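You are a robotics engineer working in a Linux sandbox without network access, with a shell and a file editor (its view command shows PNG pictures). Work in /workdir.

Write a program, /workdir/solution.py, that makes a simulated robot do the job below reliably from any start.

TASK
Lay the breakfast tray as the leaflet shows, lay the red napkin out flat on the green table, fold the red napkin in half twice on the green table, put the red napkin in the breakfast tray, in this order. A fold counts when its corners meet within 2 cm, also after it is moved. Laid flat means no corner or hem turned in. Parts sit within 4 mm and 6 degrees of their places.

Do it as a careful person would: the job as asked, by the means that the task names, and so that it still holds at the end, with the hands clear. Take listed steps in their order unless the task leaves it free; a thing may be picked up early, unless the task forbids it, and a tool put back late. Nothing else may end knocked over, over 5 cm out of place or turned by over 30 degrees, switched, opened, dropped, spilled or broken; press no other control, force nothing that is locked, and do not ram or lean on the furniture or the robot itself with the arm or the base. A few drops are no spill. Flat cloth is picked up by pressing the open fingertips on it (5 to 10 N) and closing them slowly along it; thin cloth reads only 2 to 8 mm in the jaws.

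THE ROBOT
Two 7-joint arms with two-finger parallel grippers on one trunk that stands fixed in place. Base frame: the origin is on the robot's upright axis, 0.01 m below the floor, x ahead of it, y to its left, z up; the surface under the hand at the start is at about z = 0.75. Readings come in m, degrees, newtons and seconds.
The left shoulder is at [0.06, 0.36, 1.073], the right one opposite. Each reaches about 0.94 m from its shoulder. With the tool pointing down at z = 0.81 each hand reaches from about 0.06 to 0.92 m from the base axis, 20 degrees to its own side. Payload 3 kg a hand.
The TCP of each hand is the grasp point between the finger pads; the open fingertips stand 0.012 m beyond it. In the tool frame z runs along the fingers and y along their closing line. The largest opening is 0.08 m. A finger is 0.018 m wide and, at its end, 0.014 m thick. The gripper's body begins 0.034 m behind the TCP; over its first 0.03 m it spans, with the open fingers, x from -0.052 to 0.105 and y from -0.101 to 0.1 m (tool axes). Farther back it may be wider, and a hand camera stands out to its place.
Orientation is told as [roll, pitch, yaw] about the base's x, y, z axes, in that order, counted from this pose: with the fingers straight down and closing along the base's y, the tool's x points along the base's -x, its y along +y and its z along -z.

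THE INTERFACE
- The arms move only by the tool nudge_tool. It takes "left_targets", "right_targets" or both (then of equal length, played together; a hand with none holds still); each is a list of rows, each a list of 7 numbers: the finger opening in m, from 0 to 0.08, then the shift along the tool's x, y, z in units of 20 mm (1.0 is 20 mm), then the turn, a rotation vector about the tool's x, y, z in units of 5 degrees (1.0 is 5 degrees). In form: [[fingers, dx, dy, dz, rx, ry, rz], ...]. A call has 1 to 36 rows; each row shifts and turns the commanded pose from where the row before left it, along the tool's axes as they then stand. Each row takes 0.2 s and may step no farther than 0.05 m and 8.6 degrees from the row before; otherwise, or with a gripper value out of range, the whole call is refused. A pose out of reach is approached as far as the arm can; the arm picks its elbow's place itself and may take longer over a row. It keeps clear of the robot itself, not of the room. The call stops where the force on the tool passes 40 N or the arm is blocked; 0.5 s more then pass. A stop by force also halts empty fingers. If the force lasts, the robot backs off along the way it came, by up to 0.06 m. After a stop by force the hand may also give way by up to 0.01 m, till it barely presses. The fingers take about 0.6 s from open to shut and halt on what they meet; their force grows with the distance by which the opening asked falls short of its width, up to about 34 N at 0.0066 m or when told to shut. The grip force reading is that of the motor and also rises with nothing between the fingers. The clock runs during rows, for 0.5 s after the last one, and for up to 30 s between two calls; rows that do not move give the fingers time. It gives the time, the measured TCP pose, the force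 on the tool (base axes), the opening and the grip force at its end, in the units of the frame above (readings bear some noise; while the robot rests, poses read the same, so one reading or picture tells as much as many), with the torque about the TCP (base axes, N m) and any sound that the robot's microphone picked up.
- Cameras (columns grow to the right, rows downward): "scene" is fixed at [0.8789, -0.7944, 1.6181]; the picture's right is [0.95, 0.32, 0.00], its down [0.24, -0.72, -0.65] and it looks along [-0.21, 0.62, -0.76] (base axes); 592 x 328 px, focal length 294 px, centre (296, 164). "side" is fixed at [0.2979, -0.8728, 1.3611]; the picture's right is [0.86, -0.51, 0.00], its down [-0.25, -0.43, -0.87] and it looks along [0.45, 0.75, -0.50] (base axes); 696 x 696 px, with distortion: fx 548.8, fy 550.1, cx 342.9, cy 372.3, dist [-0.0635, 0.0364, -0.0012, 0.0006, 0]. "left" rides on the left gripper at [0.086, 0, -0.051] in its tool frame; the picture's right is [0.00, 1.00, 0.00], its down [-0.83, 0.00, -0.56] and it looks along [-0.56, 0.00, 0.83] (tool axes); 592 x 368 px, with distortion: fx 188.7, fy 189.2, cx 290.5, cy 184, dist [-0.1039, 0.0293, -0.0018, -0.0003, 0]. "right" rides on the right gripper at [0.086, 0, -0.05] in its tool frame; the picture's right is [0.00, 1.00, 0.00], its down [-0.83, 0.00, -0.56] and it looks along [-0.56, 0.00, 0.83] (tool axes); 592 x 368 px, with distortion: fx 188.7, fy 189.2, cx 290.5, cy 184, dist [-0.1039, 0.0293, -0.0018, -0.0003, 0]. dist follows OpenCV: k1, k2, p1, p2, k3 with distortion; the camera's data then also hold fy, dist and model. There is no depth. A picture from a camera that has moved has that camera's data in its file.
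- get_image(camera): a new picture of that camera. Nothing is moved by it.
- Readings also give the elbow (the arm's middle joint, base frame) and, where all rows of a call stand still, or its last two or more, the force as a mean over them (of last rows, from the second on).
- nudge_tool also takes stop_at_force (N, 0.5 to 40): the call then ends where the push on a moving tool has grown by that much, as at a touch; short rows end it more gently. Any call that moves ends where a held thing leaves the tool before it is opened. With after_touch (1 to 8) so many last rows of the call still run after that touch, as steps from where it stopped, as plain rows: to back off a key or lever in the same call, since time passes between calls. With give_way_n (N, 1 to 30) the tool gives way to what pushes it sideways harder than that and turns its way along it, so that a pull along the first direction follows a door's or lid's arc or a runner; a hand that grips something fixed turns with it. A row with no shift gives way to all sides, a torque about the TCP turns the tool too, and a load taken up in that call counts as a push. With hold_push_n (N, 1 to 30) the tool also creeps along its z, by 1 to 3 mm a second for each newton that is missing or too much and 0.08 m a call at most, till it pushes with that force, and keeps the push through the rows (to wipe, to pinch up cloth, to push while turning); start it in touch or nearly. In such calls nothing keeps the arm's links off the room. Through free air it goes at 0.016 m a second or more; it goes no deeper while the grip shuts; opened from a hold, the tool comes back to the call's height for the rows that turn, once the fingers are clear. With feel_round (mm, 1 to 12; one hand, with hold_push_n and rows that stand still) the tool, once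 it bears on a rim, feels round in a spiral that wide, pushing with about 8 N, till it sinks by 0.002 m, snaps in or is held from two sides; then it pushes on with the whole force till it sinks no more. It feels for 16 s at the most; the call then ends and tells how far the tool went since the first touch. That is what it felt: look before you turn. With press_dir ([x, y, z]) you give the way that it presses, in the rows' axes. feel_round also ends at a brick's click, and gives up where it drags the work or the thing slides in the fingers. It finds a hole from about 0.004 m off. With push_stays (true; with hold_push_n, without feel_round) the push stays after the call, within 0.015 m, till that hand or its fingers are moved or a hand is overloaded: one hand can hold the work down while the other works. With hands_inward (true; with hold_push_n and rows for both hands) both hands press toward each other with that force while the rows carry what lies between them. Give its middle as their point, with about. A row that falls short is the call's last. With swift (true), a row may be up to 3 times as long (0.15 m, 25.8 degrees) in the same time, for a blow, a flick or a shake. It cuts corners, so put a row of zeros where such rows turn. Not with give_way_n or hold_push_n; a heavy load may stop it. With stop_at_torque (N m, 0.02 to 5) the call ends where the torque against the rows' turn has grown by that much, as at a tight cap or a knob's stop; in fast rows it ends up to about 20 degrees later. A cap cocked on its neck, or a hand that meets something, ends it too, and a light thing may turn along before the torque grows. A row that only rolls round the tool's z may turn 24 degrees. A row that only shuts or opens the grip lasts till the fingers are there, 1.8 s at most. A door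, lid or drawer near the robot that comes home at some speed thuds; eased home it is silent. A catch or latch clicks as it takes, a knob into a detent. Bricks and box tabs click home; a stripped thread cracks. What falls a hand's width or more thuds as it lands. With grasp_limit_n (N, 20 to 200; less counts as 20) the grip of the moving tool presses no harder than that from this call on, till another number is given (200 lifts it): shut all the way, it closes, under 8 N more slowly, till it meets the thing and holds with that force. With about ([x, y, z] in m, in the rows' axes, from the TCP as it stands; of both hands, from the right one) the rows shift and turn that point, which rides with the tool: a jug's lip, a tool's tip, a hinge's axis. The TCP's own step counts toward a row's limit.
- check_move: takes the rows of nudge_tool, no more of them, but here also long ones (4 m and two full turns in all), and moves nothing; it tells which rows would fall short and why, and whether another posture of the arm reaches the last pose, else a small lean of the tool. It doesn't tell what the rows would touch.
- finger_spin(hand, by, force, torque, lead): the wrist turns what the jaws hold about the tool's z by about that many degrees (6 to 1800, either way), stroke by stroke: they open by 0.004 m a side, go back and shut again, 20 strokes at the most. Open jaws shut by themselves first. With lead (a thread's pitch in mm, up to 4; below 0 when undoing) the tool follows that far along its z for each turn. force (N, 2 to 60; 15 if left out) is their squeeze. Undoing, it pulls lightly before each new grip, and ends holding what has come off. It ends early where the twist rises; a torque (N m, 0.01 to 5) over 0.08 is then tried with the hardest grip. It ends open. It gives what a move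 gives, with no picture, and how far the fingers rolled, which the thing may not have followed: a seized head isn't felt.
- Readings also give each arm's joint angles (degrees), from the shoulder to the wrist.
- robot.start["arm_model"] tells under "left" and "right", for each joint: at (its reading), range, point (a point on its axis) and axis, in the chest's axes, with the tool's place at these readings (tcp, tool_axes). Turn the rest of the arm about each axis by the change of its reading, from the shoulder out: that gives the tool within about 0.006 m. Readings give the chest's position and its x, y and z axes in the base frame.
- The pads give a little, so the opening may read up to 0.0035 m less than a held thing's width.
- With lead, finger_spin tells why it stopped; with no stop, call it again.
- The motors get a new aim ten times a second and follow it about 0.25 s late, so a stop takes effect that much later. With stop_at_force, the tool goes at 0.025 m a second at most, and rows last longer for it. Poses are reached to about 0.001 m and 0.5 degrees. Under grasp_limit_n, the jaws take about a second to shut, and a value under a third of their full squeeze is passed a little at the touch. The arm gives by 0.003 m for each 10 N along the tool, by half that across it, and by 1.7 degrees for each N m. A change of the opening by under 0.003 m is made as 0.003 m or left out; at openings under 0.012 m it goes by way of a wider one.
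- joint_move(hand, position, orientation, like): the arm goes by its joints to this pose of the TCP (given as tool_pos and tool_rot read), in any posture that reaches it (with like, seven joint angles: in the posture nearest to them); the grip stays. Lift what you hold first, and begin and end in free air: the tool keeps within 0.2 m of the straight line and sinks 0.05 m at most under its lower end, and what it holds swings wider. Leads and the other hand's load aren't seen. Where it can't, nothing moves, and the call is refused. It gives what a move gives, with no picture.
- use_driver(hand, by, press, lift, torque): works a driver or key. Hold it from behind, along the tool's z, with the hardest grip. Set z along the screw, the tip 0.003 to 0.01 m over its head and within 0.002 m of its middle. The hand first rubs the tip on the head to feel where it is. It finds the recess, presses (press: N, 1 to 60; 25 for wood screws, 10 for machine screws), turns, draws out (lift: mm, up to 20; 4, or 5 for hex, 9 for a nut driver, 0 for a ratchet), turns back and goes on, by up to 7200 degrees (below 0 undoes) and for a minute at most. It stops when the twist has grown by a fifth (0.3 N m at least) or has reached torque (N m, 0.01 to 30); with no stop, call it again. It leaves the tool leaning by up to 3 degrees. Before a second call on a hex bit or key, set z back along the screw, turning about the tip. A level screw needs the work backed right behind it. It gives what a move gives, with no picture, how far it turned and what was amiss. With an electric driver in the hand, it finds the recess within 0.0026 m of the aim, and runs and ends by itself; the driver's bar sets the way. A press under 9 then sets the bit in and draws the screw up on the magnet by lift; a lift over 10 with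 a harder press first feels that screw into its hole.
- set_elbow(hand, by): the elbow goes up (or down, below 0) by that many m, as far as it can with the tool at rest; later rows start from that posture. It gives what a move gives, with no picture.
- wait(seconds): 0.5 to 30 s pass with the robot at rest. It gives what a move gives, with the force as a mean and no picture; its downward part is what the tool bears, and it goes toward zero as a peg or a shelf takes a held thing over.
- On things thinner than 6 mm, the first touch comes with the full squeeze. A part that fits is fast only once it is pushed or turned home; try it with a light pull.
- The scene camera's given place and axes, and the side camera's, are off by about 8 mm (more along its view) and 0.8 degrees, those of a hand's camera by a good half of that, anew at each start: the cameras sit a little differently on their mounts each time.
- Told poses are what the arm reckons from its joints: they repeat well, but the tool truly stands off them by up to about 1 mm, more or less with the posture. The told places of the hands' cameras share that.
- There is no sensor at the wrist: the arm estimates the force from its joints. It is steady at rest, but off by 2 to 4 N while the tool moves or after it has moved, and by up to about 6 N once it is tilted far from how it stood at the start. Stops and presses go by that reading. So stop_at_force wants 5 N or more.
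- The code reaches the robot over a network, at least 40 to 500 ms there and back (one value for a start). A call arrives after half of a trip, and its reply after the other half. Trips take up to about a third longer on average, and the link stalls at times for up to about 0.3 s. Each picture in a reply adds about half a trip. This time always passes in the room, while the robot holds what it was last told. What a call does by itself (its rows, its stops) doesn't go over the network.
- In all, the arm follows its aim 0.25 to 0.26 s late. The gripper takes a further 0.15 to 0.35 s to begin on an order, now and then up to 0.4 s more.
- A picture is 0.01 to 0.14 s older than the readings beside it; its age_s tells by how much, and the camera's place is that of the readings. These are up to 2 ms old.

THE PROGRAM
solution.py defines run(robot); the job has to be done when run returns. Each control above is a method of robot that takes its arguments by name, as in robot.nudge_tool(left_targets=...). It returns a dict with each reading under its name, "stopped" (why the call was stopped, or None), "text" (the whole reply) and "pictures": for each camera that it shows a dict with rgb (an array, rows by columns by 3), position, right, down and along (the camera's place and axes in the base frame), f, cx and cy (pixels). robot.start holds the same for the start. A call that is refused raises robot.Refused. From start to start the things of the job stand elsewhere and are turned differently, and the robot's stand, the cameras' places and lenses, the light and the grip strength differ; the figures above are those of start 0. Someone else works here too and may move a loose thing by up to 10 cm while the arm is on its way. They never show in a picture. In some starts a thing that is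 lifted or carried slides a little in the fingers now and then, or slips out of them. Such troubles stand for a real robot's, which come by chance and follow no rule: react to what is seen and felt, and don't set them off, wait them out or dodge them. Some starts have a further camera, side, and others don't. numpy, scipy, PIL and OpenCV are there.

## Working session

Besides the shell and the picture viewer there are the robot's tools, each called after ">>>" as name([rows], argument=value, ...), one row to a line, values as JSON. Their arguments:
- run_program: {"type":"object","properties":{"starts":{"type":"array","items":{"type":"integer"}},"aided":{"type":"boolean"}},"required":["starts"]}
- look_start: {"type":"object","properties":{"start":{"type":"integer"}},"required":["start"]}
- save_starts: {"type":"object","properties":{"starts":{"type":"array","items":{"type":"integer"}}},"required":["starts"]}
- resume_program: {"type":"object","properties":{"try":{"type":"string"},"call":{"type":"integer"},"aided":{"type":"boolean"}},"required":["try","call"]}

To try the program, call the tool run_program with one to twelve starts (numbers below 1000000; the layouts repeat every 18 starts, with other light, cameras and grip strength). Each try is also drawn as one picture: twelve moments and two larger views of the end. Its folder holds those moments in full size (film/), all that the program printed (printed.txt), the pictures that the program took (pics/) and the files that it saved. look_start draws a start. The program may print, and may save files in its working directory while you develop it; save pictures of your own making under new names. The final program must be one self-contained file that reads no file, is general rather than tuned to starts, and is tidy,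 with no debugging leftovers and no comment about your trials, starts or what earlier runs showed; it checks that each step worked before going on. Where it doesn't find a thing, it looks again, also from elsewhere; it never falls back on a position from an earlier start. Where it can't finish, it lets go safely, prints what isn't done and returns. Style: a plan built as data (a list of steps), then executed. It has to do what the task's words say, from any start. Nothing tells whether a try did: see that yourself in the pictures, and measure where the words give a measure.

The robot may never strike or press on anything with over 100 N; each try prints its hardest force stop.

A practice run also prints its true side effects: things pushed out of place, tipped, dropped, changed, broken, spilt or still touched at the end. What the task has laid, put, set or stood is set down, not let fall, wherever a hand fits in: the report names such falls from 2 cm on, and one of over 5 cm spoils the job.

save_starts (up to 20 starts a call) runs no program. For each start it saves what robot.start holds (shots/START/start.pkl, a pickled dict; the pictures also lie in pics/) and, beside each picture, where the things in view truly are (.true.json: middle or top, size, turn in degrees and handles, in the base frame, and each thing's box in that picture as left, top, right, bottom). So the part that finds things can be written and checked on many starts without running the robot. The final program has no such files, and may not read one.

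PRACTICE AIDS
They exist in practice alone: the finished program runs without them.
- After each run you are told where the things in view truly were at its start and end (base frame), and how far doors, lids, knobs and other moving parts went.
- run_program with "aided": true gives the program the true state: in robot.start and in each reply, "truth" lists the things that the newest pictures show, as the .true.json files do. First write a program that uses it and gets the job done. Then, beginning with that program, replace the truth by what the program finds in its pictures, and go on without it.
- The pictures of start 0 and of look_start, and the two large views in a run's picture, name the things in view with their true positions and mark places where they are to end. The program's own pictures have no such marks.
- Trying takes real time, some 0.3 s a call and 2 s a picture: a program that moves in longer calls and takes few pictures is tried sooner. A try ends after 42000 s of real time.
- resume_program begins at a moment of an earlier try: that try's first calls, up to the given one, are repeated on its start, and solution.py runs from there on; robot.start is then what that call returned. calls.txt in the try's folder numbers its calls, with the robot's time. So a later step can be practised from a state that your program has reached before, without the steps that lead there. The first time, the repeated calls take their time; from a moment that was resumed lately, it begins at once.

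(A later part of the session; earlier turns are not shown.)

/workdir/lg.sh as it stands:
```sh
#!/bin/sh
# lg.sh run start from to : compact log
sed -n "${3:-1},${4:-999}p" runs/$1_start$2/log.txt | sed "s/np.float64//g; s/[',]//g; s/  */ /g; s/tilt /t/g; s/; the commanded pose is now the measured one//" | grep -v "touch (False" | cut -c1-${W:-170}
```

```bash
cd /workdir && cat src/90_napkin.py
```

```text
# ---------------------------------------------------------------- spreading the napkin

# A grip is a way to take a corner: how wide the fingers open, and what it costs to close them
# at this or that angle to the corner's side.
Grip = namedtuple("Grip", "gap costs")
NEAT_GRIP = Grip(0.048, {0: 0.0, 90: 0.08, 180: 0.0, 270: 0.08})
ROUGH_GRIP = Grip(0.06, {askew: 0.05 + abs(wrapped(askew, 0, 180)) / 2000 for askew in range(0, 360, 15)})
BY_A_HEM = Drape(0.36, 0.37, 0.39, 0.04, face_to_face(0.33, -90))
BY_A_DIAGONAL = Drape(0.29, 0.48, 0.32, 0.05, {})
BY_A_CORNER = Drape(0.46, 0.2, 0.47, 0.03, {})
SHAKING_HEIGHT = 0.42


def is_flat(quadrangle):
    return is_rectangle(quadrangle, NAPKIN, NAPKIN, 0.01)


def hem_likeness(first, second):
    """How much two corners of the outline look like the ends of one hem, from 0 to 1."""
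    ends = [a.squareness * (1 + 2 * np.exp(-(angle_between(a.sides, b.point - a.point).min() / 18) ** 2))
            for a, b in ((first, second), (second, first))]
    return (sum(ends) + 4 * np.exp(-((norm(first.point - second.point) - NAPKIN) / 0.13) ** 2)) / 10


def has_room(bench, hand, pinch):
    """Whether the hand gets to this pinch on the table or in the tray's bed, clear of other things."""
    tips = placed(tool_frame(pinch.pose), finger_points(pinch.gap))
    over_table = abs(placed(inverse(bench.table), tips)[:, :2]) < bench.table_half - 0.002
    return (bench.room(hand, pinch.pose) > 0 and over_table.all() and bench.clearance(tips) > -TRAY_FLOOR - 0.004
            and norm(bench.arms.outward(hand, pinch.pose)) > LOW_RANGE[0] - 0.03)


def corner_pinches(bench, sheet, hand, corner, toward, turn):
    """The pinches of a corner after which the hand can turn that much, each with its cost, the best first."""
    side = min(corner.sides, key=lambda direction: angle_between(direction, toward))
    options = []
    for grip in (NEAT_GRIP, ROUGH_GRIP) if corner.squareness > SQUARE_ENOUGH / 2 else (ROUGH_GRIP,):
        for askew, cost in grip.costs.items():
            yaw = wrapped(bearing(side) + 90 + askew, MIDDLE_YAW[hand])
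            site = sheet.pinch_site(corner.point, yaw, grip.gap)
            if site is None or abs(yaw + turn - MIDDLE_YAW[hand]) > 115:
                continue
            still = np.sign((site - corner.point) @ heading(yaw + 90))
            pinch = Pinch(bench.reaching(hand, at_height(site, bench.top + FINGERTIP), yaw), grip.gap, still)
            cost += (norm(site - corner.point) + max(EASY_RANGE[0] - norm(bench.arms.outward(hand, site)), 0)
                     + abs(yaw + turn) / 20000 + abs(pinch.pose[4]) / 600 + 0.025 * bench.times_tried(pinch.pose))
            if has_room(bench, hand, pinch):
                options.append((cost, pinch))
    return sorted(options, key=lambda option: option[0])


def lifts_by_two_corners(bench, sheet):
    """Lifts by two corners of the outline that lie about side by side, the most promising first.

    A napkin that is mostly open keeps its face up, unless several lays in a row have failed that way.
    """
    def promise(pair):
        repeats = sum(norm(p[:2] - corner.point[:2]) < 0.1 for p, corner in product(bench.tried, pair))
        repeats += 2 * sum(norm(lane[:2] - (pair[0].point + pair[1].point)[:2] / 2) < 0.1 for lane in bench.lays[-3:])
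        return hem_likeness(*pair) - 0.06 * repeats

    yaw = bearing(bench.table[:, 0])
    pairs = [(a, b) for a, b in product(sheet.corners, repeat=2)
             if norm(a.point - b.point) > 0.2 and abs(bearing(a.point - b.point) - 90) < 60]
    stance = {hand: pose([0, 0.12 * SIDE[hand], 0]) for hand in HANDS}
    lanes = {way: find_lanes(bench, stance, BY_A_HEM, [yaw + way])[0][1] for way in (0, 180)}
    keep_face = sheet.openness > 0.7 and len(bench.lays) % 4 < 3
    for left, right in sorted(pairs, key=promise, reverse=True)[:8]:
        ahead = bearing(left.point - right.point) - 90
        inward = heading(ahead) * np.sign((sheet.middle - left.point) @ heading(ahead))
        lane = lanes[180 if keep_face and inward @ heading(ahead) > 0 else 0]
        taut = hem_likeness(left, right) > 0.6 and norm(left.point - right.point) > NAPKIN - 0.015
        options = product(corner_pinches(bench, sheet, "left", left, right.point - left.point, yaw - ahead)[:12],
                          corner_pinches(bench, sheet, "right", right, left.point - right.point, yaw - ahead)[:12])
        lifts = (Lift(bench, {"left": a, "right": b}, lane[3] + ahead - yaw)
                 for (_, a), (_, b) in sorted(options, key=lambda pair: pair[0][0] + pair[1][0]))
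        for lift in islice((lift for lift in lifts if lift.fits(lift.place)), 2):
            drape = BY_A_HEM._replace(length=NAPKIN + FINGERTIP - abs((lift.place[:3] - left.point) @ inward))
            if lift.fits(*way_up(lift, lane), *descent(lane, drape._replace(run=drape.length))):
                yield lift, lane, drape, taut


def way_up(lift, lane):
    return behind(lift.place, 0, 0.3), behind(lane, 0.17, SHAKING_HEIGHT)


def hang_by_two_corners(bench, lift, lane, drape, taut):
    """Lift the napkin, shake it out and lay it down again, with a long run if there is room for one."""
    lift.take()
    lift.lead(*way_up(lift, lane), speed=0.2)
    lift.shake(-0.08 * UP)
    lift.check()
    if not taut:
        lift.stretch()
    lift.shake(-0.09 * bench.table[:3, 0])
    if lift.span() + 2 * drape.length > 2.9 * NAPKIN:
        drape = BY_A_DIAGONAL
    ways = (way for way in ways_to_lay(bench, lift.stance(), drape, [lane[3]]) if lift.can_pass(*descent(*way)))
    lane, drape = next(ways, (lane, drape._replace(run=drape.length)))
    lift.lay(behind(lane, SPLAY, drape.height), drape._replace(run=drape.run - SPLAY), 0.15)
    lift.let_go_of_hem()
    lift.withdraw()
    bench.tried = []
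    bench.lays.append(lane)


def hang_by_one_corner(bench, sheet):
    """Lift the napkin by one point and lay it across the table at full length: its far tip is then a corner."""
    options = []
    for hand in HANDS:
        stance = {hand: pose([0, 0, 0], MIDDLE_YAW[hand])}
        tightness, lane = find_lanes(bench, stance, BY_A_CORNER, (-125, -105, -85, -60, 60, 85, 105, 125))[0]
        options += [(cost - 0.02 * corner.squareness + 0.05 * tightness, hand, pinch, lane) for corner in sheet.corners
                    for cost, pinch in corner_pinches(bench, sheet, hand, corner, sheet.middle - corner.point, 0)]
    if not options:
        raise Setback("no hand can take the napkin where it lies")
    _, hand, pinch, lane = min(options, key=lambda option: option[0])
    lift = Lift(bench, {hand: pinch}, lane[3] + pinch.pose[5] - MIDDLE_YAW[hand])
    lift.get_ready(ELBOW_UP)
    lift.take()
    lift.lead(behind(lift.place, 0, 0.3), behind(lane, 0.25, 0.53), speed=0.2)
    lift.shake(-0.1 * UP)
    lift.check()
    lift.lay(lane, BY_A_CORNER, 0.17)
    lift.push_over()
    bench.tried = []


def uncover(bench, part):
    """Lift the napkin off the part and lay it back toward its own middle."""
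    sheet, hidden = Sheet(bench, bench.views), at_height(bench.parts[part][:3, 3], bench.top)
    away = unit(sheet.middle - hidden)
    beside = [Corner(hidden + distance * away, [away], 0) for distance in (0.08, 0.1, 0.12)]
    bench.note_heights()
    options = [(cost + norm(spot.point - hidden), hand, pinch) for spot, hand in product(beside, HANDS)
               for cost, pinch in corner_pinches(bench, sheet, hand, spot, away, 0)]
    if options:
        _, hand, pinch = min(options, key=lambda option: option[0])
        lift = Lift(bench, {hand: pinch._replace(still=0)}, bearing(away))
        lift.get_ready(ELBOW_UP)
        lift.take()
        lift.lead(behind(lift.place, 0, 0.12), behind(lift.place, -0.08, 0.12), behind(lift.place, -0.12, 0.05),
                  speed=0.06)
        lift.push_over()


def shake_out(bench, sheet):
    if sheet.openness < 0.7:
        bench.lays = []
    for lift, lane, drape, taut in islice(lifts_by_two_corners(bench, sheet), 5):
        lift.get_ready(ELBOW_UP)
        if lift.can_pass(*way_up(lift, lane), *descent(lane, drape._replace(run=drape.length))):
            return hang_by_two_corners(bench, lift, lane, drape, taut)
    hang_by_one_corner(bench, sheet)


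def pressing(bench, hand, point, inward, stroke):
    """Shut fingertips on the cloth, as near to the point as they can stand and then go outward by the stroke."""
    for inset, yaw in product(np.arange(0, 0.11, 0.015), (90, 45, 0)):
        site = at_height(point + inset * inward, bench.top + FINGERTIP)
        end = Pinch(bench.reaching(hand, site, bearing(bench.table[:, 0]) - SIDE[hand] * yaw), 0.0, 0)
        start = end._replace(pose=carried(end.pose, level_frame(stroke * inward)))
        if has_room(bench, hand, end) and has_room(bench, hand, start):
            return start
    return None


def pull_taut(bench, ends, length):
    """Hold one end down and stroke the cloth toward the other till they lie this far apart; tells if it could."""
    fixed, loose = sorted(ends, key=lambda end: -end[0])
    way, slack = unit(loose - fixed), length - norm(loose - fixed)
    holder, stroker = HANDS if way[1] < 0 else HANDS[::-1]
    presses = {holder: pressing(bench, holder, fixed + 0.03 * way, way, 0),
               stroker: pressing(bench, stroker, loose - 0.025 * way, -way, slack)}
    if any(press is None for press in presses.values()):
        return False
    hands = Lift(bench, presses, 0)
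    hands.get_ready(ELBOW_OUT)
    if not hands.can_pass(hands.place):
        return False
    hands.press_and_slide({holder: np.eye(4), stroker: level_frame(slack * way)})
    return True


def smooth_out(bench):
    """Pull an almost open napkin taut along its diagonals till it lies square; gives its outline."""
    for pulls_left in range(3, -1, -1):
        sheet = look_at_napkin(bench)
        quadrangle = sheet.quadrangle(0)
        diagonals = norm(quadrangle.tips[:2] - quadrangle.tips[2:])
        square = is_flat(quadrangle) and diagonals.min() > max(diagonals.max(), DIAGONAL) - 0.008
        hopeless = sheet.openness < 0.8 or diagonals.min() < DIAGONAL - 0.05
        if square or hopeless or not pulls_left:
            break
        if not pull_taut(bench, quadrangle.tips[diagonals.argmin()::2], DIAGONAL + 0.008):
            break
    return sheet


def spread_napkin(bench):
    """Hang the napkin from its corners, lay it down and smooth it, till it lies flat where it can be folded."""
    for _ in range(8):
        sheet = smooth_out(bench)
        if is_flat(sheet.quadrangle(0)) and any(lifts_to_fold(bench, sheet, FIRST_FOLD)):
            return
        shake_out(bench, sheet)
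    raise Setback("the napkin does not lie flat")


# ---------------------------------------------------------------- folding the napkin

# A fold halves the napkin's length. The first one is laid askew, so that the hands can stand
# one behind the other for the second without the arms meeting.
Fold = namedtuple("Fold", "width gap push drape facings")
FIRST_FOLD = Fold(NAPKIN, 0.06, PINCH_PUSH, Drape(0.185, 0.37, 0.31, 0.028, face_to_face(0.15, 0)), (-45, 135))
SECOND_FOLD = Fold(NAPKIN / 2, OPEN, RESTING_PUSH, Drape(0.185, 0.26, 0.31, 0.028, {"right": pose([0, 0, 0], 60)}),
                   (0, 180))
HEM_INSET, CREASE_INSET = 0.018, 0.011
FOLDING_HEIGHT = 0.21


def lifts_to_fold(bench, sheet, fold):
    """Lifts by both ends of the line that the fold is to lie on, with their lanes; the roomiest first."""
    yaw, doubled = bearing(bench.table[:, 0]), fold.width < NAPKIN
    quadrangle = sheet.quadrangle(wrapped(bench.creases[0] + 90, yaw, 180) if doubled else yaw)
    if not is_rectangle(quadrangle, NAPKIN, fold.width, 0.02):
        return
    ends = dict(zip(HANDS, quadrangle.corners.reshape(2, 2, 3).mean(axis=1)))
    ahead = bearing(ends["left"] - ends["right"]) - 90
    pinches = {}
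    for hand in HANDS:
        inward = unit(ends[other(hand)] - ends[hand])
        inset = CREASE_INSET if doubled and inward @ heading(bench.creases[0]) < 0 else HEM_INSET
        inset += np.median((sheet.edge[norm(sheet.edge - ends[hand]) < 0.05] - ends[hand]) @ inward)
        site = at_height(ends[hand] + inset * inward, bench.top + FINGERTIP)
        pinches[hand] = Pinch(pose(site, bearing(inward)), fold.gap, 0)
        if not has_room(bench, hand, pinches[hand]):
            return
    stance = Lift(bench, pinches, ahead).stance()
    for lane, drape in ways_to_lay(bench, stance, fold.drape, yaw + np.array(fold.facings)):
        lift = Lift(bench, pinches, ahead + lane[3] - wrapped(lane[3], yaw, 180))
        if lift.fits(behind(lift.place, 0, FOLDING_HEIGHT), *descent(lane, drape)):
            yield lift, lane, drape


def check_halves(bench, lift):
    pass


def fold_napkin(bench, fold):
    """Raise the napkin by its middle line, so that the halves come together, and lay it down doubled."""
    sheet = look_at_napkin(bench)
    for lift, *_ in islice(lifts_to_fold(bench, sheet, fold), 1):
        lift.get_ready(ELBOW_OUT)
        sheet = lift.look_closely(sheet)
    for lift, lane, drape in lifts_to_fold(bench, sheet, fold):
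        if lift.can_pass(behind(lift.place, 0, FOLDING_HEIGHT), *descent(lane, drape)):
            break
    else:
        shake_out(bench, look_at_napkin(bench))
        raise Undone("the napkin does not lie ready for this fold")
    lift.take(fold.push)
    check_halves(bench, lift)
    bench.creases = lane[3] + np.r_[0, bench.creases[0] - lift.place[3]]
    lift.lead(behind(lift.place, 0, FOLDING_HEIGHT))
    lift.lay(lane, drape, 0.08)
    lift.check()
    lift.push_over()
    bench.tried = list(bench.arms.aim.values())
    if not is_rectangle(look_at_napkin(bench).quadrangle(lane[3]), NAPKIN / 2, fold.width, 0.02):
        raise Undone("the fold is askew")


# ---------------------------------------------------------------- putting the napkin in the tray

PACKET_REACH = 0.13
TIP_GAP = 0.055


def packet_frame(bench, sheet):
    """The twice folded napkin's frame: under its middle, x toward the tip in which the creases meet."""
    quadrangle = sheet.quadrangle(bench.creases[0])
    if not is_rectangle(quadrangle, NAPKIN / 2, NAPKIN / 2, 0.03):
        raise Undone("the napkin is no longer neatly folded")
    middle = bench.napkin = at_height(quadrangle.corners.mean(axis=0), bench.top)
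    tip = max(quadrangle.corners, key=lambda corner: corner @ sum(map(heading, bench.creases)))
    return level_frame(middle, bearing(tip - middle))


def look_down(bench, where):
    """Look straight down on this frame with the right hand's camera."""
    yaw = bearing(bench.tray[:, 0]) + 45
    bench.arms.gap["right"] = OPEN
    bench.send("right", pose(at_height(where[:3, 3], bench.top + 0.2) + 0.02 * heading(yaw), yaw))
    return [bench.arms.look("right")]


def slide_packet(bench, packet, goal):
    """Press on the middle of the folded napkin, which holds its layers together, and slide it to the goal."""
    turn = bearing((goal @ inverse(packet))[:, 0])
    hand = Lift(bench, {"right": Pinch(pose(packet[:3, 3] + UP * FINGERTIP, 60 - turn / 2), OPEN, 0)}, 0)
    hand.press_and_slide({"right": goal @ inverse(packet)})
    bench.creases += turn


def draw_over_rim(bench, sheet, entered):
    """Pinch the folded napkin's tip, where all layers hang together, and draw it low into the tray."""
    way = bearing(entered[:, 0])
    tip = sheet.edge[(sheet.edge @ heading(way)).argmax()]
    site = at_height(tip - (TIP_GAP / 2 - 0.002) * heading(way), bench.top + FINGERTIP)
    lift = Lift(bench, {"right": Pinch(pose(site, way + 90), TIP_GAP, 1)}, way)
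    lift.take(RESTING_PUSH)
    end = np.r_[placed(entered, [PACKET_REACH - TIP_GAP, 0, 0])[:2], TRAY_FLOOR + 0.03, way]
    left = norm((end - lift.place)[:2])
    lift.lead(behind(lift.place, 0, 0.04), behind(end, 0.8 * left, 0.065), behind(end, 0.45 * left, 0.065),
              behind(end, 0.15 * left, 0.045), end, speed=0.05)
    lift.check()
    lift.push_over()


def by_the_bed(bench, inward=0.0, aside=0.0, turn=0.0):
    """A frame near the middle of the tray's bed; its x points the way that the napkin comes in."""
    return bench.tray @ level_frame([TRAY_BED[0], 0, 0], -90) @ level_frame([inward, aside, 0], turn)


def put_napkin_in_tray(bench):
    """Slide the folded napkin up to the tray, draw it in tip first and turn it square, so that no layer hangs free."""
    packet = packet_frame(bench, look_at_napkin(bench))
    bench.follow_tray(look_down(bench, by_the_bed(bench)))
    progress = (inverse(by_the_bed(bench)) @ packet)[0, 3]
    if progress < -TRAY_HALF[1] - NAPKIN / 4:
        waiting = by_the_bed(bench, -TRAY_HALF[1] - 0.04 - PACKET_REACH, -0.01)
        slide_packet(bench, packet, waiting)
        packet = waiting
    if progress < -0.04:
        draw_over_rim(bench, Sheet(bench, look_down(bench, packet)), by_the_bed(bench, -0.01, -0.01))
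    for _ in range(3):
        sheet = Sheet(bench, look_down(bench, by_the_bed(bench)))
        bench.follow_tray(sheet.views)
        packet = packet_frame(bench, sheet)
        if abs(placed(inverse(by_the_bed(bench)), sheet.edge)[:, :2]).max() < TRAY_BED_HALF:
            return
        slide_packet(bench, packet, by_the_bed(bench, turn=45))
    raise Undone("the napkin does not lie within the tray")
```

```bash
cd /workdir && cat src/50_arms.py src/60_bench.py
```

```text
# ---------------------------------------------------------------- moving the arms

ROW_TIME, MAX_ROWS = 0.2, 36
SIDE = {"left": 1.0, "right": -1.0}
MIDDLE_YAW = {"left": -60.0, "right": 60.0}
WRIST_BEHIND_TCP, WRIST_OFFSET, WRIST_REACH = 0.207, 0.088, (0.235, 0.705)
# A posture is the range in which the elbow stands outward of the line to the hand, and joint angles like it.
ELBOW_UP, ELBOW_OUT = ((-0.03, 0.06), [5, 10, 5, 105, 0, 70]), ((0.08, 0.25), [-55, 35, 85, 105, -35, 80])
SQUEEZE = 21


def other(hand):
    return HANDS[1 - HANDS.index(hand)]


class Arms:
    """Moves the tools through poses given in the base frame, and takes the hands' pictures."""

    def __init__(self, robot):
        self.robot = robot
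        self.state = robot.wait(seconds=0.5)
        self.aim = {hand: self.measured(hand) for hand in HANDS}
        self.gap = {hand: self.opening(hand) for hand in HANDS}
        self.mount = {}
        for hand in HANDS:
            picture = robot.get_image(camera=hand)["pictures"][hand]
            self.mount[hand] = Mount(inverse(tool_frame(self.aim[hand])) @ camera_frame(picture))
        chest = frame(np.array(self.state["chest axes"]).T, self.state["chest position"])
        self.shoulder = {"left": placed(chest, [0.06, 0.36, 0]), "right": placed(chest, [0.06, -0.36, 0])}

    def measured(self, hand):
        return self.unwound(hand, np.r_[self.state[hand + "_tool_pos"], self.state[hand + "_tool_rot"]])

    def opening(self, hand):
        return float(np.clip(self.state[hand + "_finger_gap"], 0, OPEN))

    def shut(self, hand):
        """Shut the fingers gently; gives the width of what is between them."""
        self.jaws({hand: 0.0}, grasp_limit_n=SQUEEZE)
        return self.opening(hand)

    def force(self, hand):
        return np.array(self.state[hand + "_force"], float)

    @staticmethod
    def unwound(hand, p):
        """The pose with its yaw counted the way round that this wrist can turn."""
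        return np.r_[p[:5], wrapped(p[5], MIDDLE_YAW[hand])]

    def outward(self, hand, p):
        """The level line from the shoulder to this point or pose."""
        return at_height(p[:3] - self.shoulder[hand], 0)

    def ease(self, hand, p):
        """About how far the pose lies within the arm's range; below zero it is out of reach."""
        tool = tool_frame(p)
        pointing = tool[:3, 2]
        flange = tool[:3, 3] - WRIST_BEHIND_TCP * pointing - self.shoulder[hand]
        outward = unit(flange - (flange @ pointing) * pointing)
        stretch = norm(flange - WRIST_OFFSET * outward)
        twist = np.degrees(np.arctan2(tool[:3, 1] @ outward, -tool[:3, 0] @ outward))
        twist = abs(wrapped(twist + 45 * np.sign(MIDDLE_YAW[hand])))
        forearm = np.degrees(np.arccos(np.clip((stretch ** 2 + 0.0476) / (0.786 * stretch), -1, 1)))
        bend = angle_between(flange - WRIST_OFFSET * outward, pointing) - forearm - 12
        return min(stretch - WRIST_REACH[0], WRIST_REACH[1] - stretch, (145 - twist) / 500, (bend + 22) / 500)

    def gap_between(self, poses):
        """About how far the hands, the wrists and the forearms stay apart in these poses."""
        limbs = []
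        for hand, p in poses.items():
            flange = placed(tool_frame(p), [0, 0, -WRIST_BEHIND_TCP])
            arm = level_frame(at_height(flange, 0), bearing(flange - self.shoulder[hand]))
            limbs.append(placed(arm, np.vstack([[0, 0, 0], box((-0.36, -WRIST_OFFSET), (-0.07, 0), (0, 0), 0.05)])))
        hands = [placed(tool_frame(p), HAND_BODY) for p in poses.values()]
        return min(cdist(*hands).min(), cdist(*limbs).min() - 0.11)

    def set_elbow(self, hand, posture):
        """Undo the drift of the elbow, so that the forearms keep apart; the tool ends where it is."""
        ((least, most), joints), p = posture, self.aim[hand]
        outward = SIDE[hand] * heading(bearing(self.outward(hand, p)) + 90)
        if not least < (self.state[hand + "_elbow"] - self.shoulder[hand]) @ outward < most:
            with suppress(self.robot.Refused):
                self.state = self.robot.joint_move(hand=hand, position=p[:3].tolist(), orientation=p[3:].tolist(),
                                                   like=joints + [self.state[hand + "_joint angles"][6]])
                self.aim[hand] = self.measured(hand)

    def steps(self, paths, speed):
        """For each hand, its aim and then one pose a row along its path; the hands keep time."""
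        stops = {hand: [self.aim[hand]] + [self.unwound(hand, p) for p in path] for hand, path in paths.items()}
        legs = np.array([np.diff(way, axis=0) for way in stops.values()])
        rows = np.maximum(norm(legs[..., :3]) / (speed * ROW_TIME), abs(legs[..., 3:]).sum(-1) / 8.4)
        counts = np.maximum(np.ceil(rows.max(axis=0) - 1e-6), 1).astype(int)
        return {hand: np.vstack([way[0]] + [np.linspace(a, b, n + 1)[1:] for a, b, n in zip(way, way[1:], counts)])
                for hand, way in stops.items()}

    def rows(self, hand, poses):
        frames = [tool_frame(p) for p in poses]
        changes = [inverse(a) @ b for a, b in zip(frames, frames[1:])]
        return [np.r_[self.gap[hand], change[:3, 3] / 0.02,
                      Rotation.from_matrix(change[:3, :3]).as_rotvec(degrees=True) / 5].tolist()
                for change in changes]

    def can_follow(self, paths):
        targets = {}
        for hand, poses in self.steps(paths, 0.24).items():
            some = np.unique(np.linspace(0, len(poses) - 1, MAX_ROWS).round().astype(int))
            targets[hand + "_targets"] = self.rows(hand, poses[some])
        return "would fall short" not in self.robot.check_move(**targets)["text"]

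    def follow(self, paths, speed, **options):
        """Play the paths; gives why the robot stopped on the way, or None."""
        steps = self.steps(paths, speed)
        for first in range(0, len(next(iter(steps.values()))) - 1, MAX_ROWS):
            chunk = {hand: poses[first:first + MAX_ROWS + 1] for hand, poses in steps.items()}
            self.state = self.robot.nudge_tool(
                **{hand + "_targets": self.rows(hand, poses) for hand, poses in chunk.items()}, **options)
            arrived = [self.take_aim(hand, poses) for hand, poses in chunk.items()]
            if self.state["stopped"] or (not all(arrived) and "out of reach" in self.state["text"]):
                return self.state["stopped"] or "the arm fell short"
        return None

    def take_aim(self, hand, poses):
        """Keep track of the commanded pose after a call; tells whether the tool got to the last pose."""
        now = self.measured(hand)
        miss = now - poses[-1]
        close = norm(miss[:3]) < 0.003 and norm(miss[3:]) < 1.5 and not self.state["stopped"]
        self.aim[hand] = poses[-1] + (0.15 if close else 1.0) * miss
        return norm(miss[:3]) < 0.012 and norm(miss[3:]) < 5

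    def move(self, paths, speed=0.24, **options):
        stopped = self.follow(paths, speed, **options)
        if stopped:
            raise Setback(stopped)

    def go(self, hand, *poses, speed=0.24):
        self.move({hand: poses}, speed)

    def touch(self, hand, goal, force=6, speed=0.012):
        """Move toward the goal till the tool meets something; tells whether it did."""
        return self.follow({hand: [goal]}, speed, stop_at_force=force) is not None

    def jaws(self, gaps, rows=1, pause=0, slides=None, **options):
        """After a pause of rows, bring the fingers of these hands to these openings over so many rows,
        while the hands slide that far along their closing lines."""
        targets = {}
        for hand, gap in gaps.items():
            table = np.zeros((pause + rows, 7))
            table[:, 0] = np.r_[[self.gap[hand]] * pause, np.linspace(self.opening(hand), gap, rows + 1)[1:]]
            table[pause:, 2] = slides[hand] / rows / 0.02 if slides else 0
            targets[hand + "_targets"] = table.tolist()
        self.state = self.robot.nudge_tool(**targets, **options)
        self.gap.update(gaps)
        self.aim.update({hand: self.measured(hand) for hand in slides or ()})

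    def rest(self, seconds):
        self.state = self.robot.wait(seconds=seconds)

    def look(self, hand):
        return View(self.robot.get_image(camera=hand)["pictures"][hand], self.mount[hand], self.opening(hand))


# ---------------------------------------------------------------- the workplace

TALL, LOW, HEAP = 0.28, 0.02, 0.07
OVER_THINGS = 0.13
STANDPOINTS = [[(0.0, 0.0, 0.34), (0.09, 0.08, 0.34)],
               [(-0.06, -0.08, 0.3), (0.12, 0.0, 0.24)],
               [(-0.05, 0.14, 0.24), (0.12, 0.15, 0.24), (0.0, -0.12, 0.34)]]


class Bench:
    """The arms, and what is known of the table and of the things on it."""

    def __init__(self, robot):
        self.robot, self.arms = robot, Arms(robot)
        self.table = self.table_half = self.tray = self.chart = self.heights = None
        self.views, self.parts, self.laid, self.tried = [], {}, set(), []
        self.napkin, self.creases, self.lays = None, np.zeros(2), []

    @property
    def top(self):
        return self.table[2, 3]

    def get_bearings(self):
        """Find the table and the tray, and calibrate the hands' cameras."""
        arms = self.arms
        if min(arms.gap.values()) < OPEN:
            arms.jaws(dict.fromkeys(HANDS, OPEN))
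        first = [arms.look(hand) for hand in HANDS]
        scene = View(self.robot.get_image(camera="scene")["pictures"]["scene"])
        self.table, self.table_half = find_table(first + [scene], 0.75)
        views = self.look_from_above()
        for pair in zip(first, views):
            calibrate_on_pads(pair)
        self.table, self.table_half = find_table(views, self.top)
        tray = find_tray(views, Chart(views, self.table, self.table_half - 0.02, 0.003))
        views += self.look_at_tray(tray)
        self.tray = calibrate_on_tray(views, tray)
        if support(views[2:], tray_outline, self.tray)[0] < 0.3:
            raise Setback("the tray could not be measured")
        self.table, self.table_half = find_table(views[:2], self.tray[2, 3])
        self.map_table(views[:2])

    def look_from_above(self, ahead=0.0, aside=0.0, height=0.34):
        x, y = min(self.table[0, 3] - 0.08, 0.56) + ahead, self.table[1, 3] + 0.02 + aside
        self.travel({hand: pose([x - (hand == "right") * max(ahead, 0), y + 0.24 * SIDE[hand], self.top + height],
                                0, 20) for hand in HANDS})
        return [self.arms.look(hand) for hand in HANDS]

    def look_at_tray(self, tray):
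        views = []
        for point, yaw, lean in (([0.05, 0, 0.15], 0, 15), ([0.06, 0.05, 0.13], 60, 0)):
            self.arms.go("right", pose(placed(tray, point), bearing(tray[:, 0]) + yaw, lean))
            views.append(self.arms.look("right"))
        return views

    def survey(self, standpoints):
        """Look over the whole table, measure the tray and chart what stands where."""
        views = [view for standpoint in standpoints for view in self.look_from_above(*standpoint)]
        if support(views, tray_border, self.tray)[0] < 0.4:
            tray = find_tray(views, Chart(views, self.table, self.table_half - 0.02, 0.003))
            tray[2, 3] = self.top
            self.note_tray(tray)
        close = self.look_at_tray(self.tray)
        for view, part in product(close, self.laid):
            view.ignore(placed(self.parts[part], part.skin))
        _, tray = best_shift(close, tray_outline, self.tray, square_of_shifts(0.006, 0.001))
        self.note_tray(refined(close, tray_outline, tray, [0.003, 0.003, 0, 0, 0, 1], (4, 2)))
        self.map_table(views)

    def follow_tray(self, views):
        """Measure the tray anew by what shows of its border, in case it was nudged."""
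        turned = [self.tray @ level_frame([0, 0, 0], turn) for turn in range(-9, 10, 3)]
        score, tray = max((best_shift(views, tray_border, tray, square_of_shifts(0.045, 0.003)) for tray in turned),
                          key=lambda result: result[0])
        if score < 0.25:
            raise Setback("the tray is not in view")
        self.note_tray(refined(views, tray_border, tray, [0.005, 0.005, 0, 0, 0, 2], (4, 2)))
        self.map_table(self.views)

    def note_tray(self, tray):
        for part in self.laid:
            self.parts[part] = tray @ inverse(self.tray) @ self.parts[part]
        self.tray = tray

    def map_table(self, views):
        """Chart the table: how high the tray, the leaflet and other things stand on it."""
        self.views = views
        self.chart = chart = Chart(views, self.table, self.table_half - 0.012, 0.003)
        in_tray = placed(inverse(self.tray), chart.points)[..., :2]
        self.on_tray = (abs(in_tray) < TRAY_HALF + 0.004).all(-1)
        hollow = (abs(in_tray - TRAY_BED[:2]) < TRAY_BED_HALF).all(-1)
        hollow |= np.any([norm(in_tray - well[:2]) < 0.004 for well in WELLS], axis=0)
        self.ground = np.select([hollow, self.on_tray], [TRAY_FLOOR, TRAY_TOP])
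        others = ndimage.binary_fill_holes(~chart.bare & ~chart.cloth & ~self.on_tray) & ~chart.cloth
        self.tall = others & (chart.distance_to(chart.opened(others, 0.05)) < 0.025)
        leaning = np.minimum(LOW + 3.2 * chart.cell * np.cumsum(self.tall, axis=0), TALL)
        low = chart.opened(others & chart.covered & (chart.distance_to(chart.cloth) > 0.025), 0.006)
        self.fixed = np.select([self.tall, low], [leaning, LOW], self.ground)
        self.note_heights()

    def note_heights(self, without=None):
        """Make the maps of what a hand must stay above: with a narrow and with a wide berth."""
        heights = self.fixed.astype(np.float32)
        for part, where in sorted(self.parts.items(), key=lambda item: item[0] is not without):
            skin = placed(where, part.skin)
            apart = norm((self.chart.points - where[:3, 3])[..., :2]) - norm((skin - where[:3, 3])[:, :2]).max()
            if part is not without:
                heights[apart < 0] = skin[:, 2].max() - self.top
            elif skin[:, 2].min() < self.top + 0.003:
                heights[(apart < 0.03) & ~self.tall & ~self.on_tray] = 0
        self.heights = [cv2.dilate(heights, cv2.getStructuringElement(cv2.MORPH_ELLIPSE, (n, n))) for n in (3, 7, 13)]

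    def clearance(self, points, berth=0):
        return (points[..., 2] - self.top - self.chart.read(self.heights[berth], points)).min()

    def room(self, hand, p):
        """By how much the pose is within reach, and the hand's body clear of things and of the wall behind."""
        body = placed(tool_frame(p), HAND_BODY)
        return min(self.arms.ease(hand, p), self.clearance(body, 1) - 0.008, self.before_wall(body).min())

    def before_wall(self, points):
        return self.table_half[0] - 0.005 - (points - self.table[:3, 3]) @ self.table[:3, 0]

    def reaching(self, hand, point, yaw):
        """The pose at this point with the fingers down, or leaning no more than it takes to have room there."""
        upright, outward = pose(point, yaw), self.arms.outward(hand, point)
        if self.room(hand, upright) > 0.004:
            return upright
        poses = [pose(point, yaw, lean) for lean in sorted(range(-18, 25, 3), key=abs)]
        if point[2] > self.top + 0.09 and norm(outward) > 0.5:
            poses += [tipped(upright, outward, tilt) for tilt in range(3, 61, 3)]
        return max(poses, key=lambda p: min(self.room(hand, p), 0.006))

    def times_tried(self, p):
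        """How often fingers have stood about like this of late, to no avail."""
        return sum(norm(q[:2] - p[:2]) < 0.025 and abs(wrapped(q[5] - p[5], 0, 180)) < 25 for q in self.tried)

    def aloft(self, hand, p, height):
        """The pose raised to at least this height, and moved in or out as far as the arm needs there."""
        up, outward = at_height(p, max(p[2], self.top + height)), np.r_[unit(self.arms.outward(hand, p)), 0, 0, 0]
        return max((up + by * outward for by in (0, 0.02, -0.02, 0.04, -0.04)),
                   key=lambda q: min(self.arms.ease(hand, q), 0.005))

    def route(self, hand, goal, height):
        """Up, across and down to the goal, in a bow toward the robot if something tall is in the way."""
        start, goal = self.arms.aim[hand], self.arms.unwound(hand, goal)
        up, over = (self.aloft(hand, p, height) for p in (start, goal))
        for bow in (0.0, 0.06, 0.12, 0.2):
            back = np.r_[-bow * self.table[:3, 0], 0, 0, 0]
            way = [up, 0.8 * up + 0.2 * over + back, 0.2 * up + 0.8 * over + back, over]
            passed = np.vstack([np.linspace(a, b, 8)[1:] for a, b in zip(way, way[1:])])[2:-3]
            if self.heights is None or min(self.clearance(placed(tool_frame(p), HAND_BODY), 1) for p in passed) > 0:
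                break
        return way + [goal]

    def travel(self, goals, height=OVER_THINGS, speed=0.24):
        self.arms.move({hand: self.route(hand, goal, height) for hand, goal in goals.items()}, speed)

    def parked(self, hand):
        return pose([0.36, min(0.54 * SIDE[hand], max(self.table[1, 3] + 0.6, 0.36)), self.top + 0.34])

    def send(self, hand, goal, **options):
        """Bring one hand to the goal and the other one out of its way."""
        idle = other(hand)
        if norm(self.arms.aim[idle][:2] - goal[:2]) < 0.3:
            self.travel({idle: self.parked(idle)})
        self.travel({hand: goal, idle: self.parked(idle)}, **options)
```

>>> run_program(starts=[19,20,21,22,23,25,26,29,30,31,33,35], aided=true)

```text
start 19: the program ran to its end; ended at 1920 s after 856 calls; force stops 1, the hardest at 63 N; side effects: none; picture: runs/063_start19/film.png
truly, at the start (base frame, m): blue juice glass middle [0.432, -0.012, 0.781], turned -88.0 degrees; white egg cup middle [0.528, 0.131, 0.766], turned -163.0 degrees; small honey jar middle [0.364, 0.11, 0.763], turned -6.0 degrees; salt shaker middle [0.704, 0.238, 0.772], turned -78.0 degrees; white egg middle [0.684, 0.071, 0.76], turned 84.0 degrees; red napkin middle [0.61, -0.161, 0.76], its own corners [[0.535, -0.102, 0.741], [0.519, -0.187, 0.744], [0.594, -0.206, 0.765], [0.702, -0.129, 0.74]], 27% lying open; green table top [0.661, -0.168, 0.74], turned -78.0 degrees; breakfast tray top [0.546, -0.524, 0.746], turned -78.0 degrees; egg rest middle [0.333, 0.183, 0.747], turned -78.0 degrees; breakfast tray middle [0.579, -0.517, 0.749], turned -78.0 degrees
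truly, at the end (base frame, m): blue juice glass middle [0.652, -0.418, 0.787], turned -85.0 degrees; white egg cup middle [0.667, -0.476, 0.772], turned 111.0 degrees; small honey jar middle [0.681, -0.531, 0.769], turned 57.0 degrees; salt shaker middle [0.693, -0.581, 0.778], turned -161.0 degrees; white egg middle [0.667, -0.476, 0.81], turned 168.0 degrees; red napkin middle [0.737, 0.029, 0.76], its own corners [[0.616, 0.127, 0.74], [0.855, -0.077, 0.745], [0.817, -0.085, 0.74], [0.622, 0.11, 0.741]], 21% lying open; green table top [0.661, -0.168, 0.74], turned -78.0 degrees; breakfast tray top [0.522, -0.535, 0.746], turned -75.0 degrees; breakfast tray leaflet middle [0.908, -0.375, 0.872], turned -84.0 degrees

start 20: the simulator could not run this start; take another

start 21: the simulator could not run this start; take another

start 22: the simulator could not run this start; take another

start 23: the simulator could not run this start; take another

start 25: the simulator could not run this start; take another

start 26: the simulator could not run this start; take another

start 29: the simulator could not run this start; take another

start 30: the simulator could not run this start; take another

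start 31: the simulator could not run this start; take another

start 33: the simulator could not run this start; take another

start 35: the program ran to its end; ended at 1934 s after 813 calls; force stops 0; side effects: none; picture: runs/063_start35/film.png
truly, at the start (base frame, m): blue juice glass middle [0.72, 0.231, 0.778], turned -173.0 degrees; white egg cup middle [0.794, 0.383, 0.763], turned -89.0 degrees; small honey jar middle [0.659, 0.448, 0.76], turned 91.0 degrees; salt shaker middle [0.518, 0.419, 0.769], turned 147.0 degrees; white egg middle [0.399, 0.325, 0.757], turned 119.0 degrees; red napkin middle [0.627, 0.045, 0.757], its own corners [[0.566, 0.141, 0.738], [0.538, 0.019, 0.744], [0.616, -0.046, 0.785], [0.687, 0.071, 0.738]], 29% lying open; green table top [0.757, 0.069, 0.737], turned -81.0 degrees; breakfast tray top [0.623, -0.28, 0.743], turned -81.0 degrees; breakfast tray middle [0.657, -0.275, 0.746], turned -81.0 degrees; egg rest middle [0.448, 0.437, 0.744], turned -81.0 degrees; breakfast tray leaflet middle [0.981, -0.11, 0.87], turned -84.0 degrees
truly, at the end (base frame, m): blue juice glass middle [0.766, -0.179, 0.784], turned -176.0 degrees; white egg cup middle [0.774, -0.236, 0.769], turned -178.0 degrees; small honey jar middle [0.783, -0.293, 0.766], turned 151.0 degrees; salt shaker middle [0.79, -0.345, 0.775], turned -152.0 degrees; white egg middle [0.774, -0.236, 0.807], turned 158.0 degrees; red napkin middle [0.681, 0.133, 0.748], its own corners [[0.727, -0.034, 0.742], [0.655, 0.205, 0.772], [0.564, 0.149, 0.738], [0.589, -0.016, 0.751]], 33% lying open; green table top [0.757, 0.069, 0.737], turned -81.0 degrees; breakfast tray top [0.623, -0.28, 0.743], turned -81.0 degrees; breakfast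 tray middle [0.657, -0.275, 0.746], turned -81.0 degrees; egg rest middle [0.448, 0.437, 0.744], turned -81.0 degrees
```

```bash
cd /workdir && ls -d runs/063_* && for d in runs/063_*; do echo $d $(ls $d | wc -l); done; free -m; df -h /workdir /tmp | cat; nproc; du -sh runs
```

```text
runs/063_start19
runs/063_start20
runs/063_start21
runs/063_start22
runs/063_start23
runs/063_start25
runs/063_start26
runs/063_start29
runs/063_start30
runs/063_start31
runs/063_start33
runs/063_start35
runs/063_start19 61
runs/063_start20 8
runs/063_start21 9
runs/063_start22 10
runs/063_start23 9
runs/063_start25 7
runs/063_start26 9
runs/063_start29 11
runs/063_start30 7
runs/063_start31 6
runs/063_start33 10
runs/063_start35 46
               total        used        free      shared  buff/cache   available
Mem:            3984         361        3571          13         290        3622
Swap:              0           0           0
Filesystem      Size  Used Avail Use% Mounted on
/dev/vda        252G  5.8G   76G   8% /
/dev/vda        252G  5.8G   76G   8% /
2
3.9G	runs
```

```bash
cd /workdir && cat sq.py ln.sh; python3 sq.py 063 | cut -c1-1500; cat dev/cd.py
```

```text
"""sequence of napkin actions per start: sq.py RUN"""
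import re,glob,sys
for f in sorted(glob.glob(f'runs/{sys.argv[1]}_start*/log.txt'),key=lambda s:int(s.split('start')[1].split('/')[0])):
    out=[]; want=False; last=''
    for l in open(f):
        m=re.match(r'\[(\d+) (\d+)s\] (.*)',l)
        if not m: continue
        n,t,x=m.groups()
        if x.startswith('HANG2'): w=x.split(); out.append(f'{n}'+w[1][0].upper()+('v' if int(w[2])>90 else '^'))
        elif x.startswith('PINCH') and 'MISS' in x: out.append('x'+x[6])
        elif x.startswith('lay '):
            want=True
            if re.search(r'(79|80)\.\d',x): out.append('one')
        elif x.startswith('sheet') and want: out.append('='+x.split(']],')[1].split(',')[0].strip()[1:]); want=False
        elif x.startswith('FOLD '): w=x.split(); out.append(f'| {n}F{w[1]}'+(f'p{w[3]}' if w[1]=='2' else '')); last=w[1]
        elif x.startswith('FOLDED'): r=sorted(eval(x[7:])); out.append(str(r[:2] if last=='1' else r[-1:]).replace(' ',''))
        elif x.startswith('CYCLE'): out.append(f'DONE{max(eval(x[6:]))}@{t}')
        elif x.startswith('PRINT') and 'napkin' in x.split(':')[0] and not any(k in x for k in('did not catch','again','nowhere')) or 'askew' in x and 'PRINT' in x or 'ready' in x and 'PRINT' in x: out.append('<'+' '.join(x.split()[-2:])[:14]+'>')
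    print(f.split('start')[1].split('/')[0]+':',' '.join(out).replace(' =','='))
#!/bin/sh
# ln.sh run start fromcall tocall : log lines by call number
W=999 ./lg.sh $1 $2 | awk -v a=$3 -v b=$4 '{n=substr($1,2)+0} n>=a && n<=b' | cut -c1-${W:-170}
19: one=.42 254S^=.61 283T^=.83 309Tv=.95 368T^=.94 404S^=.78 432Tv xl 447Tv xl 462T^=.71 488Tv=.95 547Tv xl | 560F1=.5 [7,8] | 587F2pA=.29 [62] <the tray> one=.17 one=.25 713S^=.34 742S^=.59 770S^=.32 798S^ <fell short> 815S^=.24 844S^ <fell short>
20: one=.36 217S^=.69 245Sv
21: one=.23 227S^=.41
22: one=.21 one=.29
23: one=.4 287S^=.66
25: 198S^=.5 227S^
26: 239S^=.33 268S^=.47
29: one=.34 241S^ <measured one> one=.3 278S^ xr
30: one=.24 252S^
31: 
33: one=.26 231S^=.49 260S^
35: one=.32 256S^=.36 282S^=.44 311S^=.48 337S^=.37 366S^=.59 393T^=.69 418Tv <lie flat>=.95 one=.42 497S^=.39 526S^=.22 one=.31 one=.24 one=.28 612S^=.29 641S^ <lie flat>=.34 672S^=.31 701S^=.25 729S^=.3 758S^=.37 789S^=.33
import os
def tp(b, x, y, z=0.0): return placed(b.table, [x, y, z])
def intab(b, p): return (placed(inverse(b.table), p) * 1e3).round().astype(int).tolist()
def own(): return np.array(Spy.me.truth['red napkin']['own_corners'])
def face(): o = own(); return '+' if np.cross(o[1] - o[0], o[2] - o[1])[2] > 0 else '-'
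def nap(b):
    t = Spy.me.truth.get('red napkin')
    return t and (intab(b, t['own_corners']), t['lies_open'], round((t['top_z'] - b.top) * 1e3))
def gaps(b): return [round(b.arms.opening(h) * 1e3, 1) for h in HANDS]
def hands(b): return [(h[0], intab(b, b.arms.measured(h)[:3]), round(b.arms.opening(h) * 1e3, 1), b.arms.force(h).round().tolist()) for h in HANDS]
def snap(b, cam='scene'):
    b.robot.get_image(camera=cam); log('snap', nap(b), hands(b))
_sheet = Sheet.__init__
def _sheet2(self, b, views, *a):
    _sheet(self, b, views, *a)
    c = self.chart; im = c.rgb.astype(np.uint8).copy()
    def cell(p): return tuple(int(q) for q in np.round(c.cells(p))[::-1])
    for p in self.edge[::3]: cv2.circle(im, cell(p), 0, (255, 255, 0), -1)
    for q in self.corners: cv2.circle(im, cell(q.point), 5 + int(6 * q.squareness), (0, 255, 255), 1)
    if 'red napkin' in Spy.me.truth:
        for p, col in zip(own(), [(255, 255, 255), (0, 0, 255), (0, 0, 0), (255, 0, 255)]): cv2.circle(im, cell(p), 3, col, -1)
    b.pic = (im, cell, Spy.me.n); save_top(b)
    q = self.quadrangle(0); log('sheet', (q.sides * 1e3).round().astype(int), round(q.stray * 1e3), nap(b))
def save_top(b):
    im = b.pic[0][:310, 30:][::-1, ::-1].copy()
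    cv2.putText(im, f'{b.pic[2]}', (44, 34), 0, 0.6, (255, 255, 255), 1)
    cv2.imwrite(f'top_{b.pic[2]:04d}.png', im[..., ::-1])
Sheet.__init__ = _sheet2
def restored(robot, src):
    b = Bench(robot); D = pickle.load(open(f'/workdir/runs/{src}/data.pkl', 'rb'))
    for h in HANDS: b.arms.mount[h].error = D['mount'][h][1]
    b.table, b.table_half, b.tray = D['table'], D['half'], D['tray']
    return b
def rel():
    if 'red napkin' not in Spy.me.truth: return None
    o = own(); return (norm(o[:, None] - o) * 1e3).round().astype(int)[np.triu_indices(4, 1)].tolist()
def inlift(l):
    if 'red napkin' not in Spy.me.truth: return None
    return (placed(inverse(level_frame([*l.place[:2], l.bench.top], l.place[3])), own()) * 1e3).round().astype(int).tolist()
def shot(b, cam):
    im = np.array(b.robot.get_image(camera=cam)['pictures'][cam]['rgb'], np.uint8)
    im = cv2.resize(im, (500, 500))[120:420, 100:460] if cam == 'side' else im[20:320, 110:470] if cam == 'scene' else cv2.resize(im[:340, 86:494], (360, 300))
    cv2.imwrite(f'shot_{Spy.me.n:04d}.png', im[..., ::-1])
def swivel(b):
    out = []
    for h in HANDS:
        s = b.arms.shoulder[h]; d = b.arms.measured(h)[:3] - s
        out.append(int(SIDE[h] * (np.array(b.arms.state[h + '_elbow']) - s) @ heading(bearing(d) + 90) * 100))
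    return out
_take = Lift.take
def _take2(l, *a):
    b = l.bench; n0 = len(b.tried)
    ok = False
    try: _take(l, *a); ok = True
    finally:
        for h, p in l.pinches.items():
            miss = not ok and any(q is p.pose for q in b.tried[n0:])
            log('PINCH', h[0], 'gap', p.gap, 'MISS' if miss else round(b.arms.opening(h) * 1e3, 1), intab(b, p.pose[:3])[:2], 'yaw', round(p.pose[5]), 'lean', round(p.pose[4]), 'sw', swivel(b)[h == 'right'])
            if hasattr(b, 'pic'): cv2.line(b.pic[0], *[b.pic[1](p.pose[:3] + k * p.gap / 2 * heading(p.pose[5] + 90)) for k in (1, -1)], (0, 0, 0) if miss else (255, 255, 255), 2)
        if hasattr(b, 'pic'): save_top(b)
Lift.take = _take2
trace('stretch', lambda r, l: round(l.span(), 3), owner=Lift)
trace('lay', lambda r, l, lane, d, *a: (intab(l.bench, lane[:3])[:2], round(lane[3]), 'run%d' % round(1e3 * (d.run - d.length)), gaps(l.bench), inlift(l)), owner=Lift)
trace('let_go_of_hem', lambda r, l, *a: inlift(l), owner=Lift)
trace('push_over', lambda r, l: inlift(l), owner=Lift)
_cf = Arms.can_follow
def _cf2(a, paths):
    r = _cf(a, paths)
    if not r: log('CANNOT', getattr(Spy.me, 'checked', '')[:330].replace('\n', ' '))
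    return r
Arms.can_follow = _cf2
trace('packet_frame', lambda r, b, s: ('PACKET', rel()))
trace('free_hands')
def print(*a): log('PRINT', *a)
def retrace():
    PLAN[:] = [s._replace(action=globals().get(s.action.__name__, s.action)) for s in PLAN]
def closeup(b, h, pt, yaw, z=.05):
    b.arms.gap[h] = OPEN
    b.travel({h: pose(at_height(pt, b.top + z) + .02 * heading(yaw), yaw)}, .08); shot(b, h)
class TimeUp(Exception): pass
def time_limit(seconds):
    look = globals()['look_at_napkin']
    def limited(b):
        s = look(b)
        if Spy.me.t > seconds: raise TimeUp
        return s
    globals()['look_at_napkin'] = limited
```

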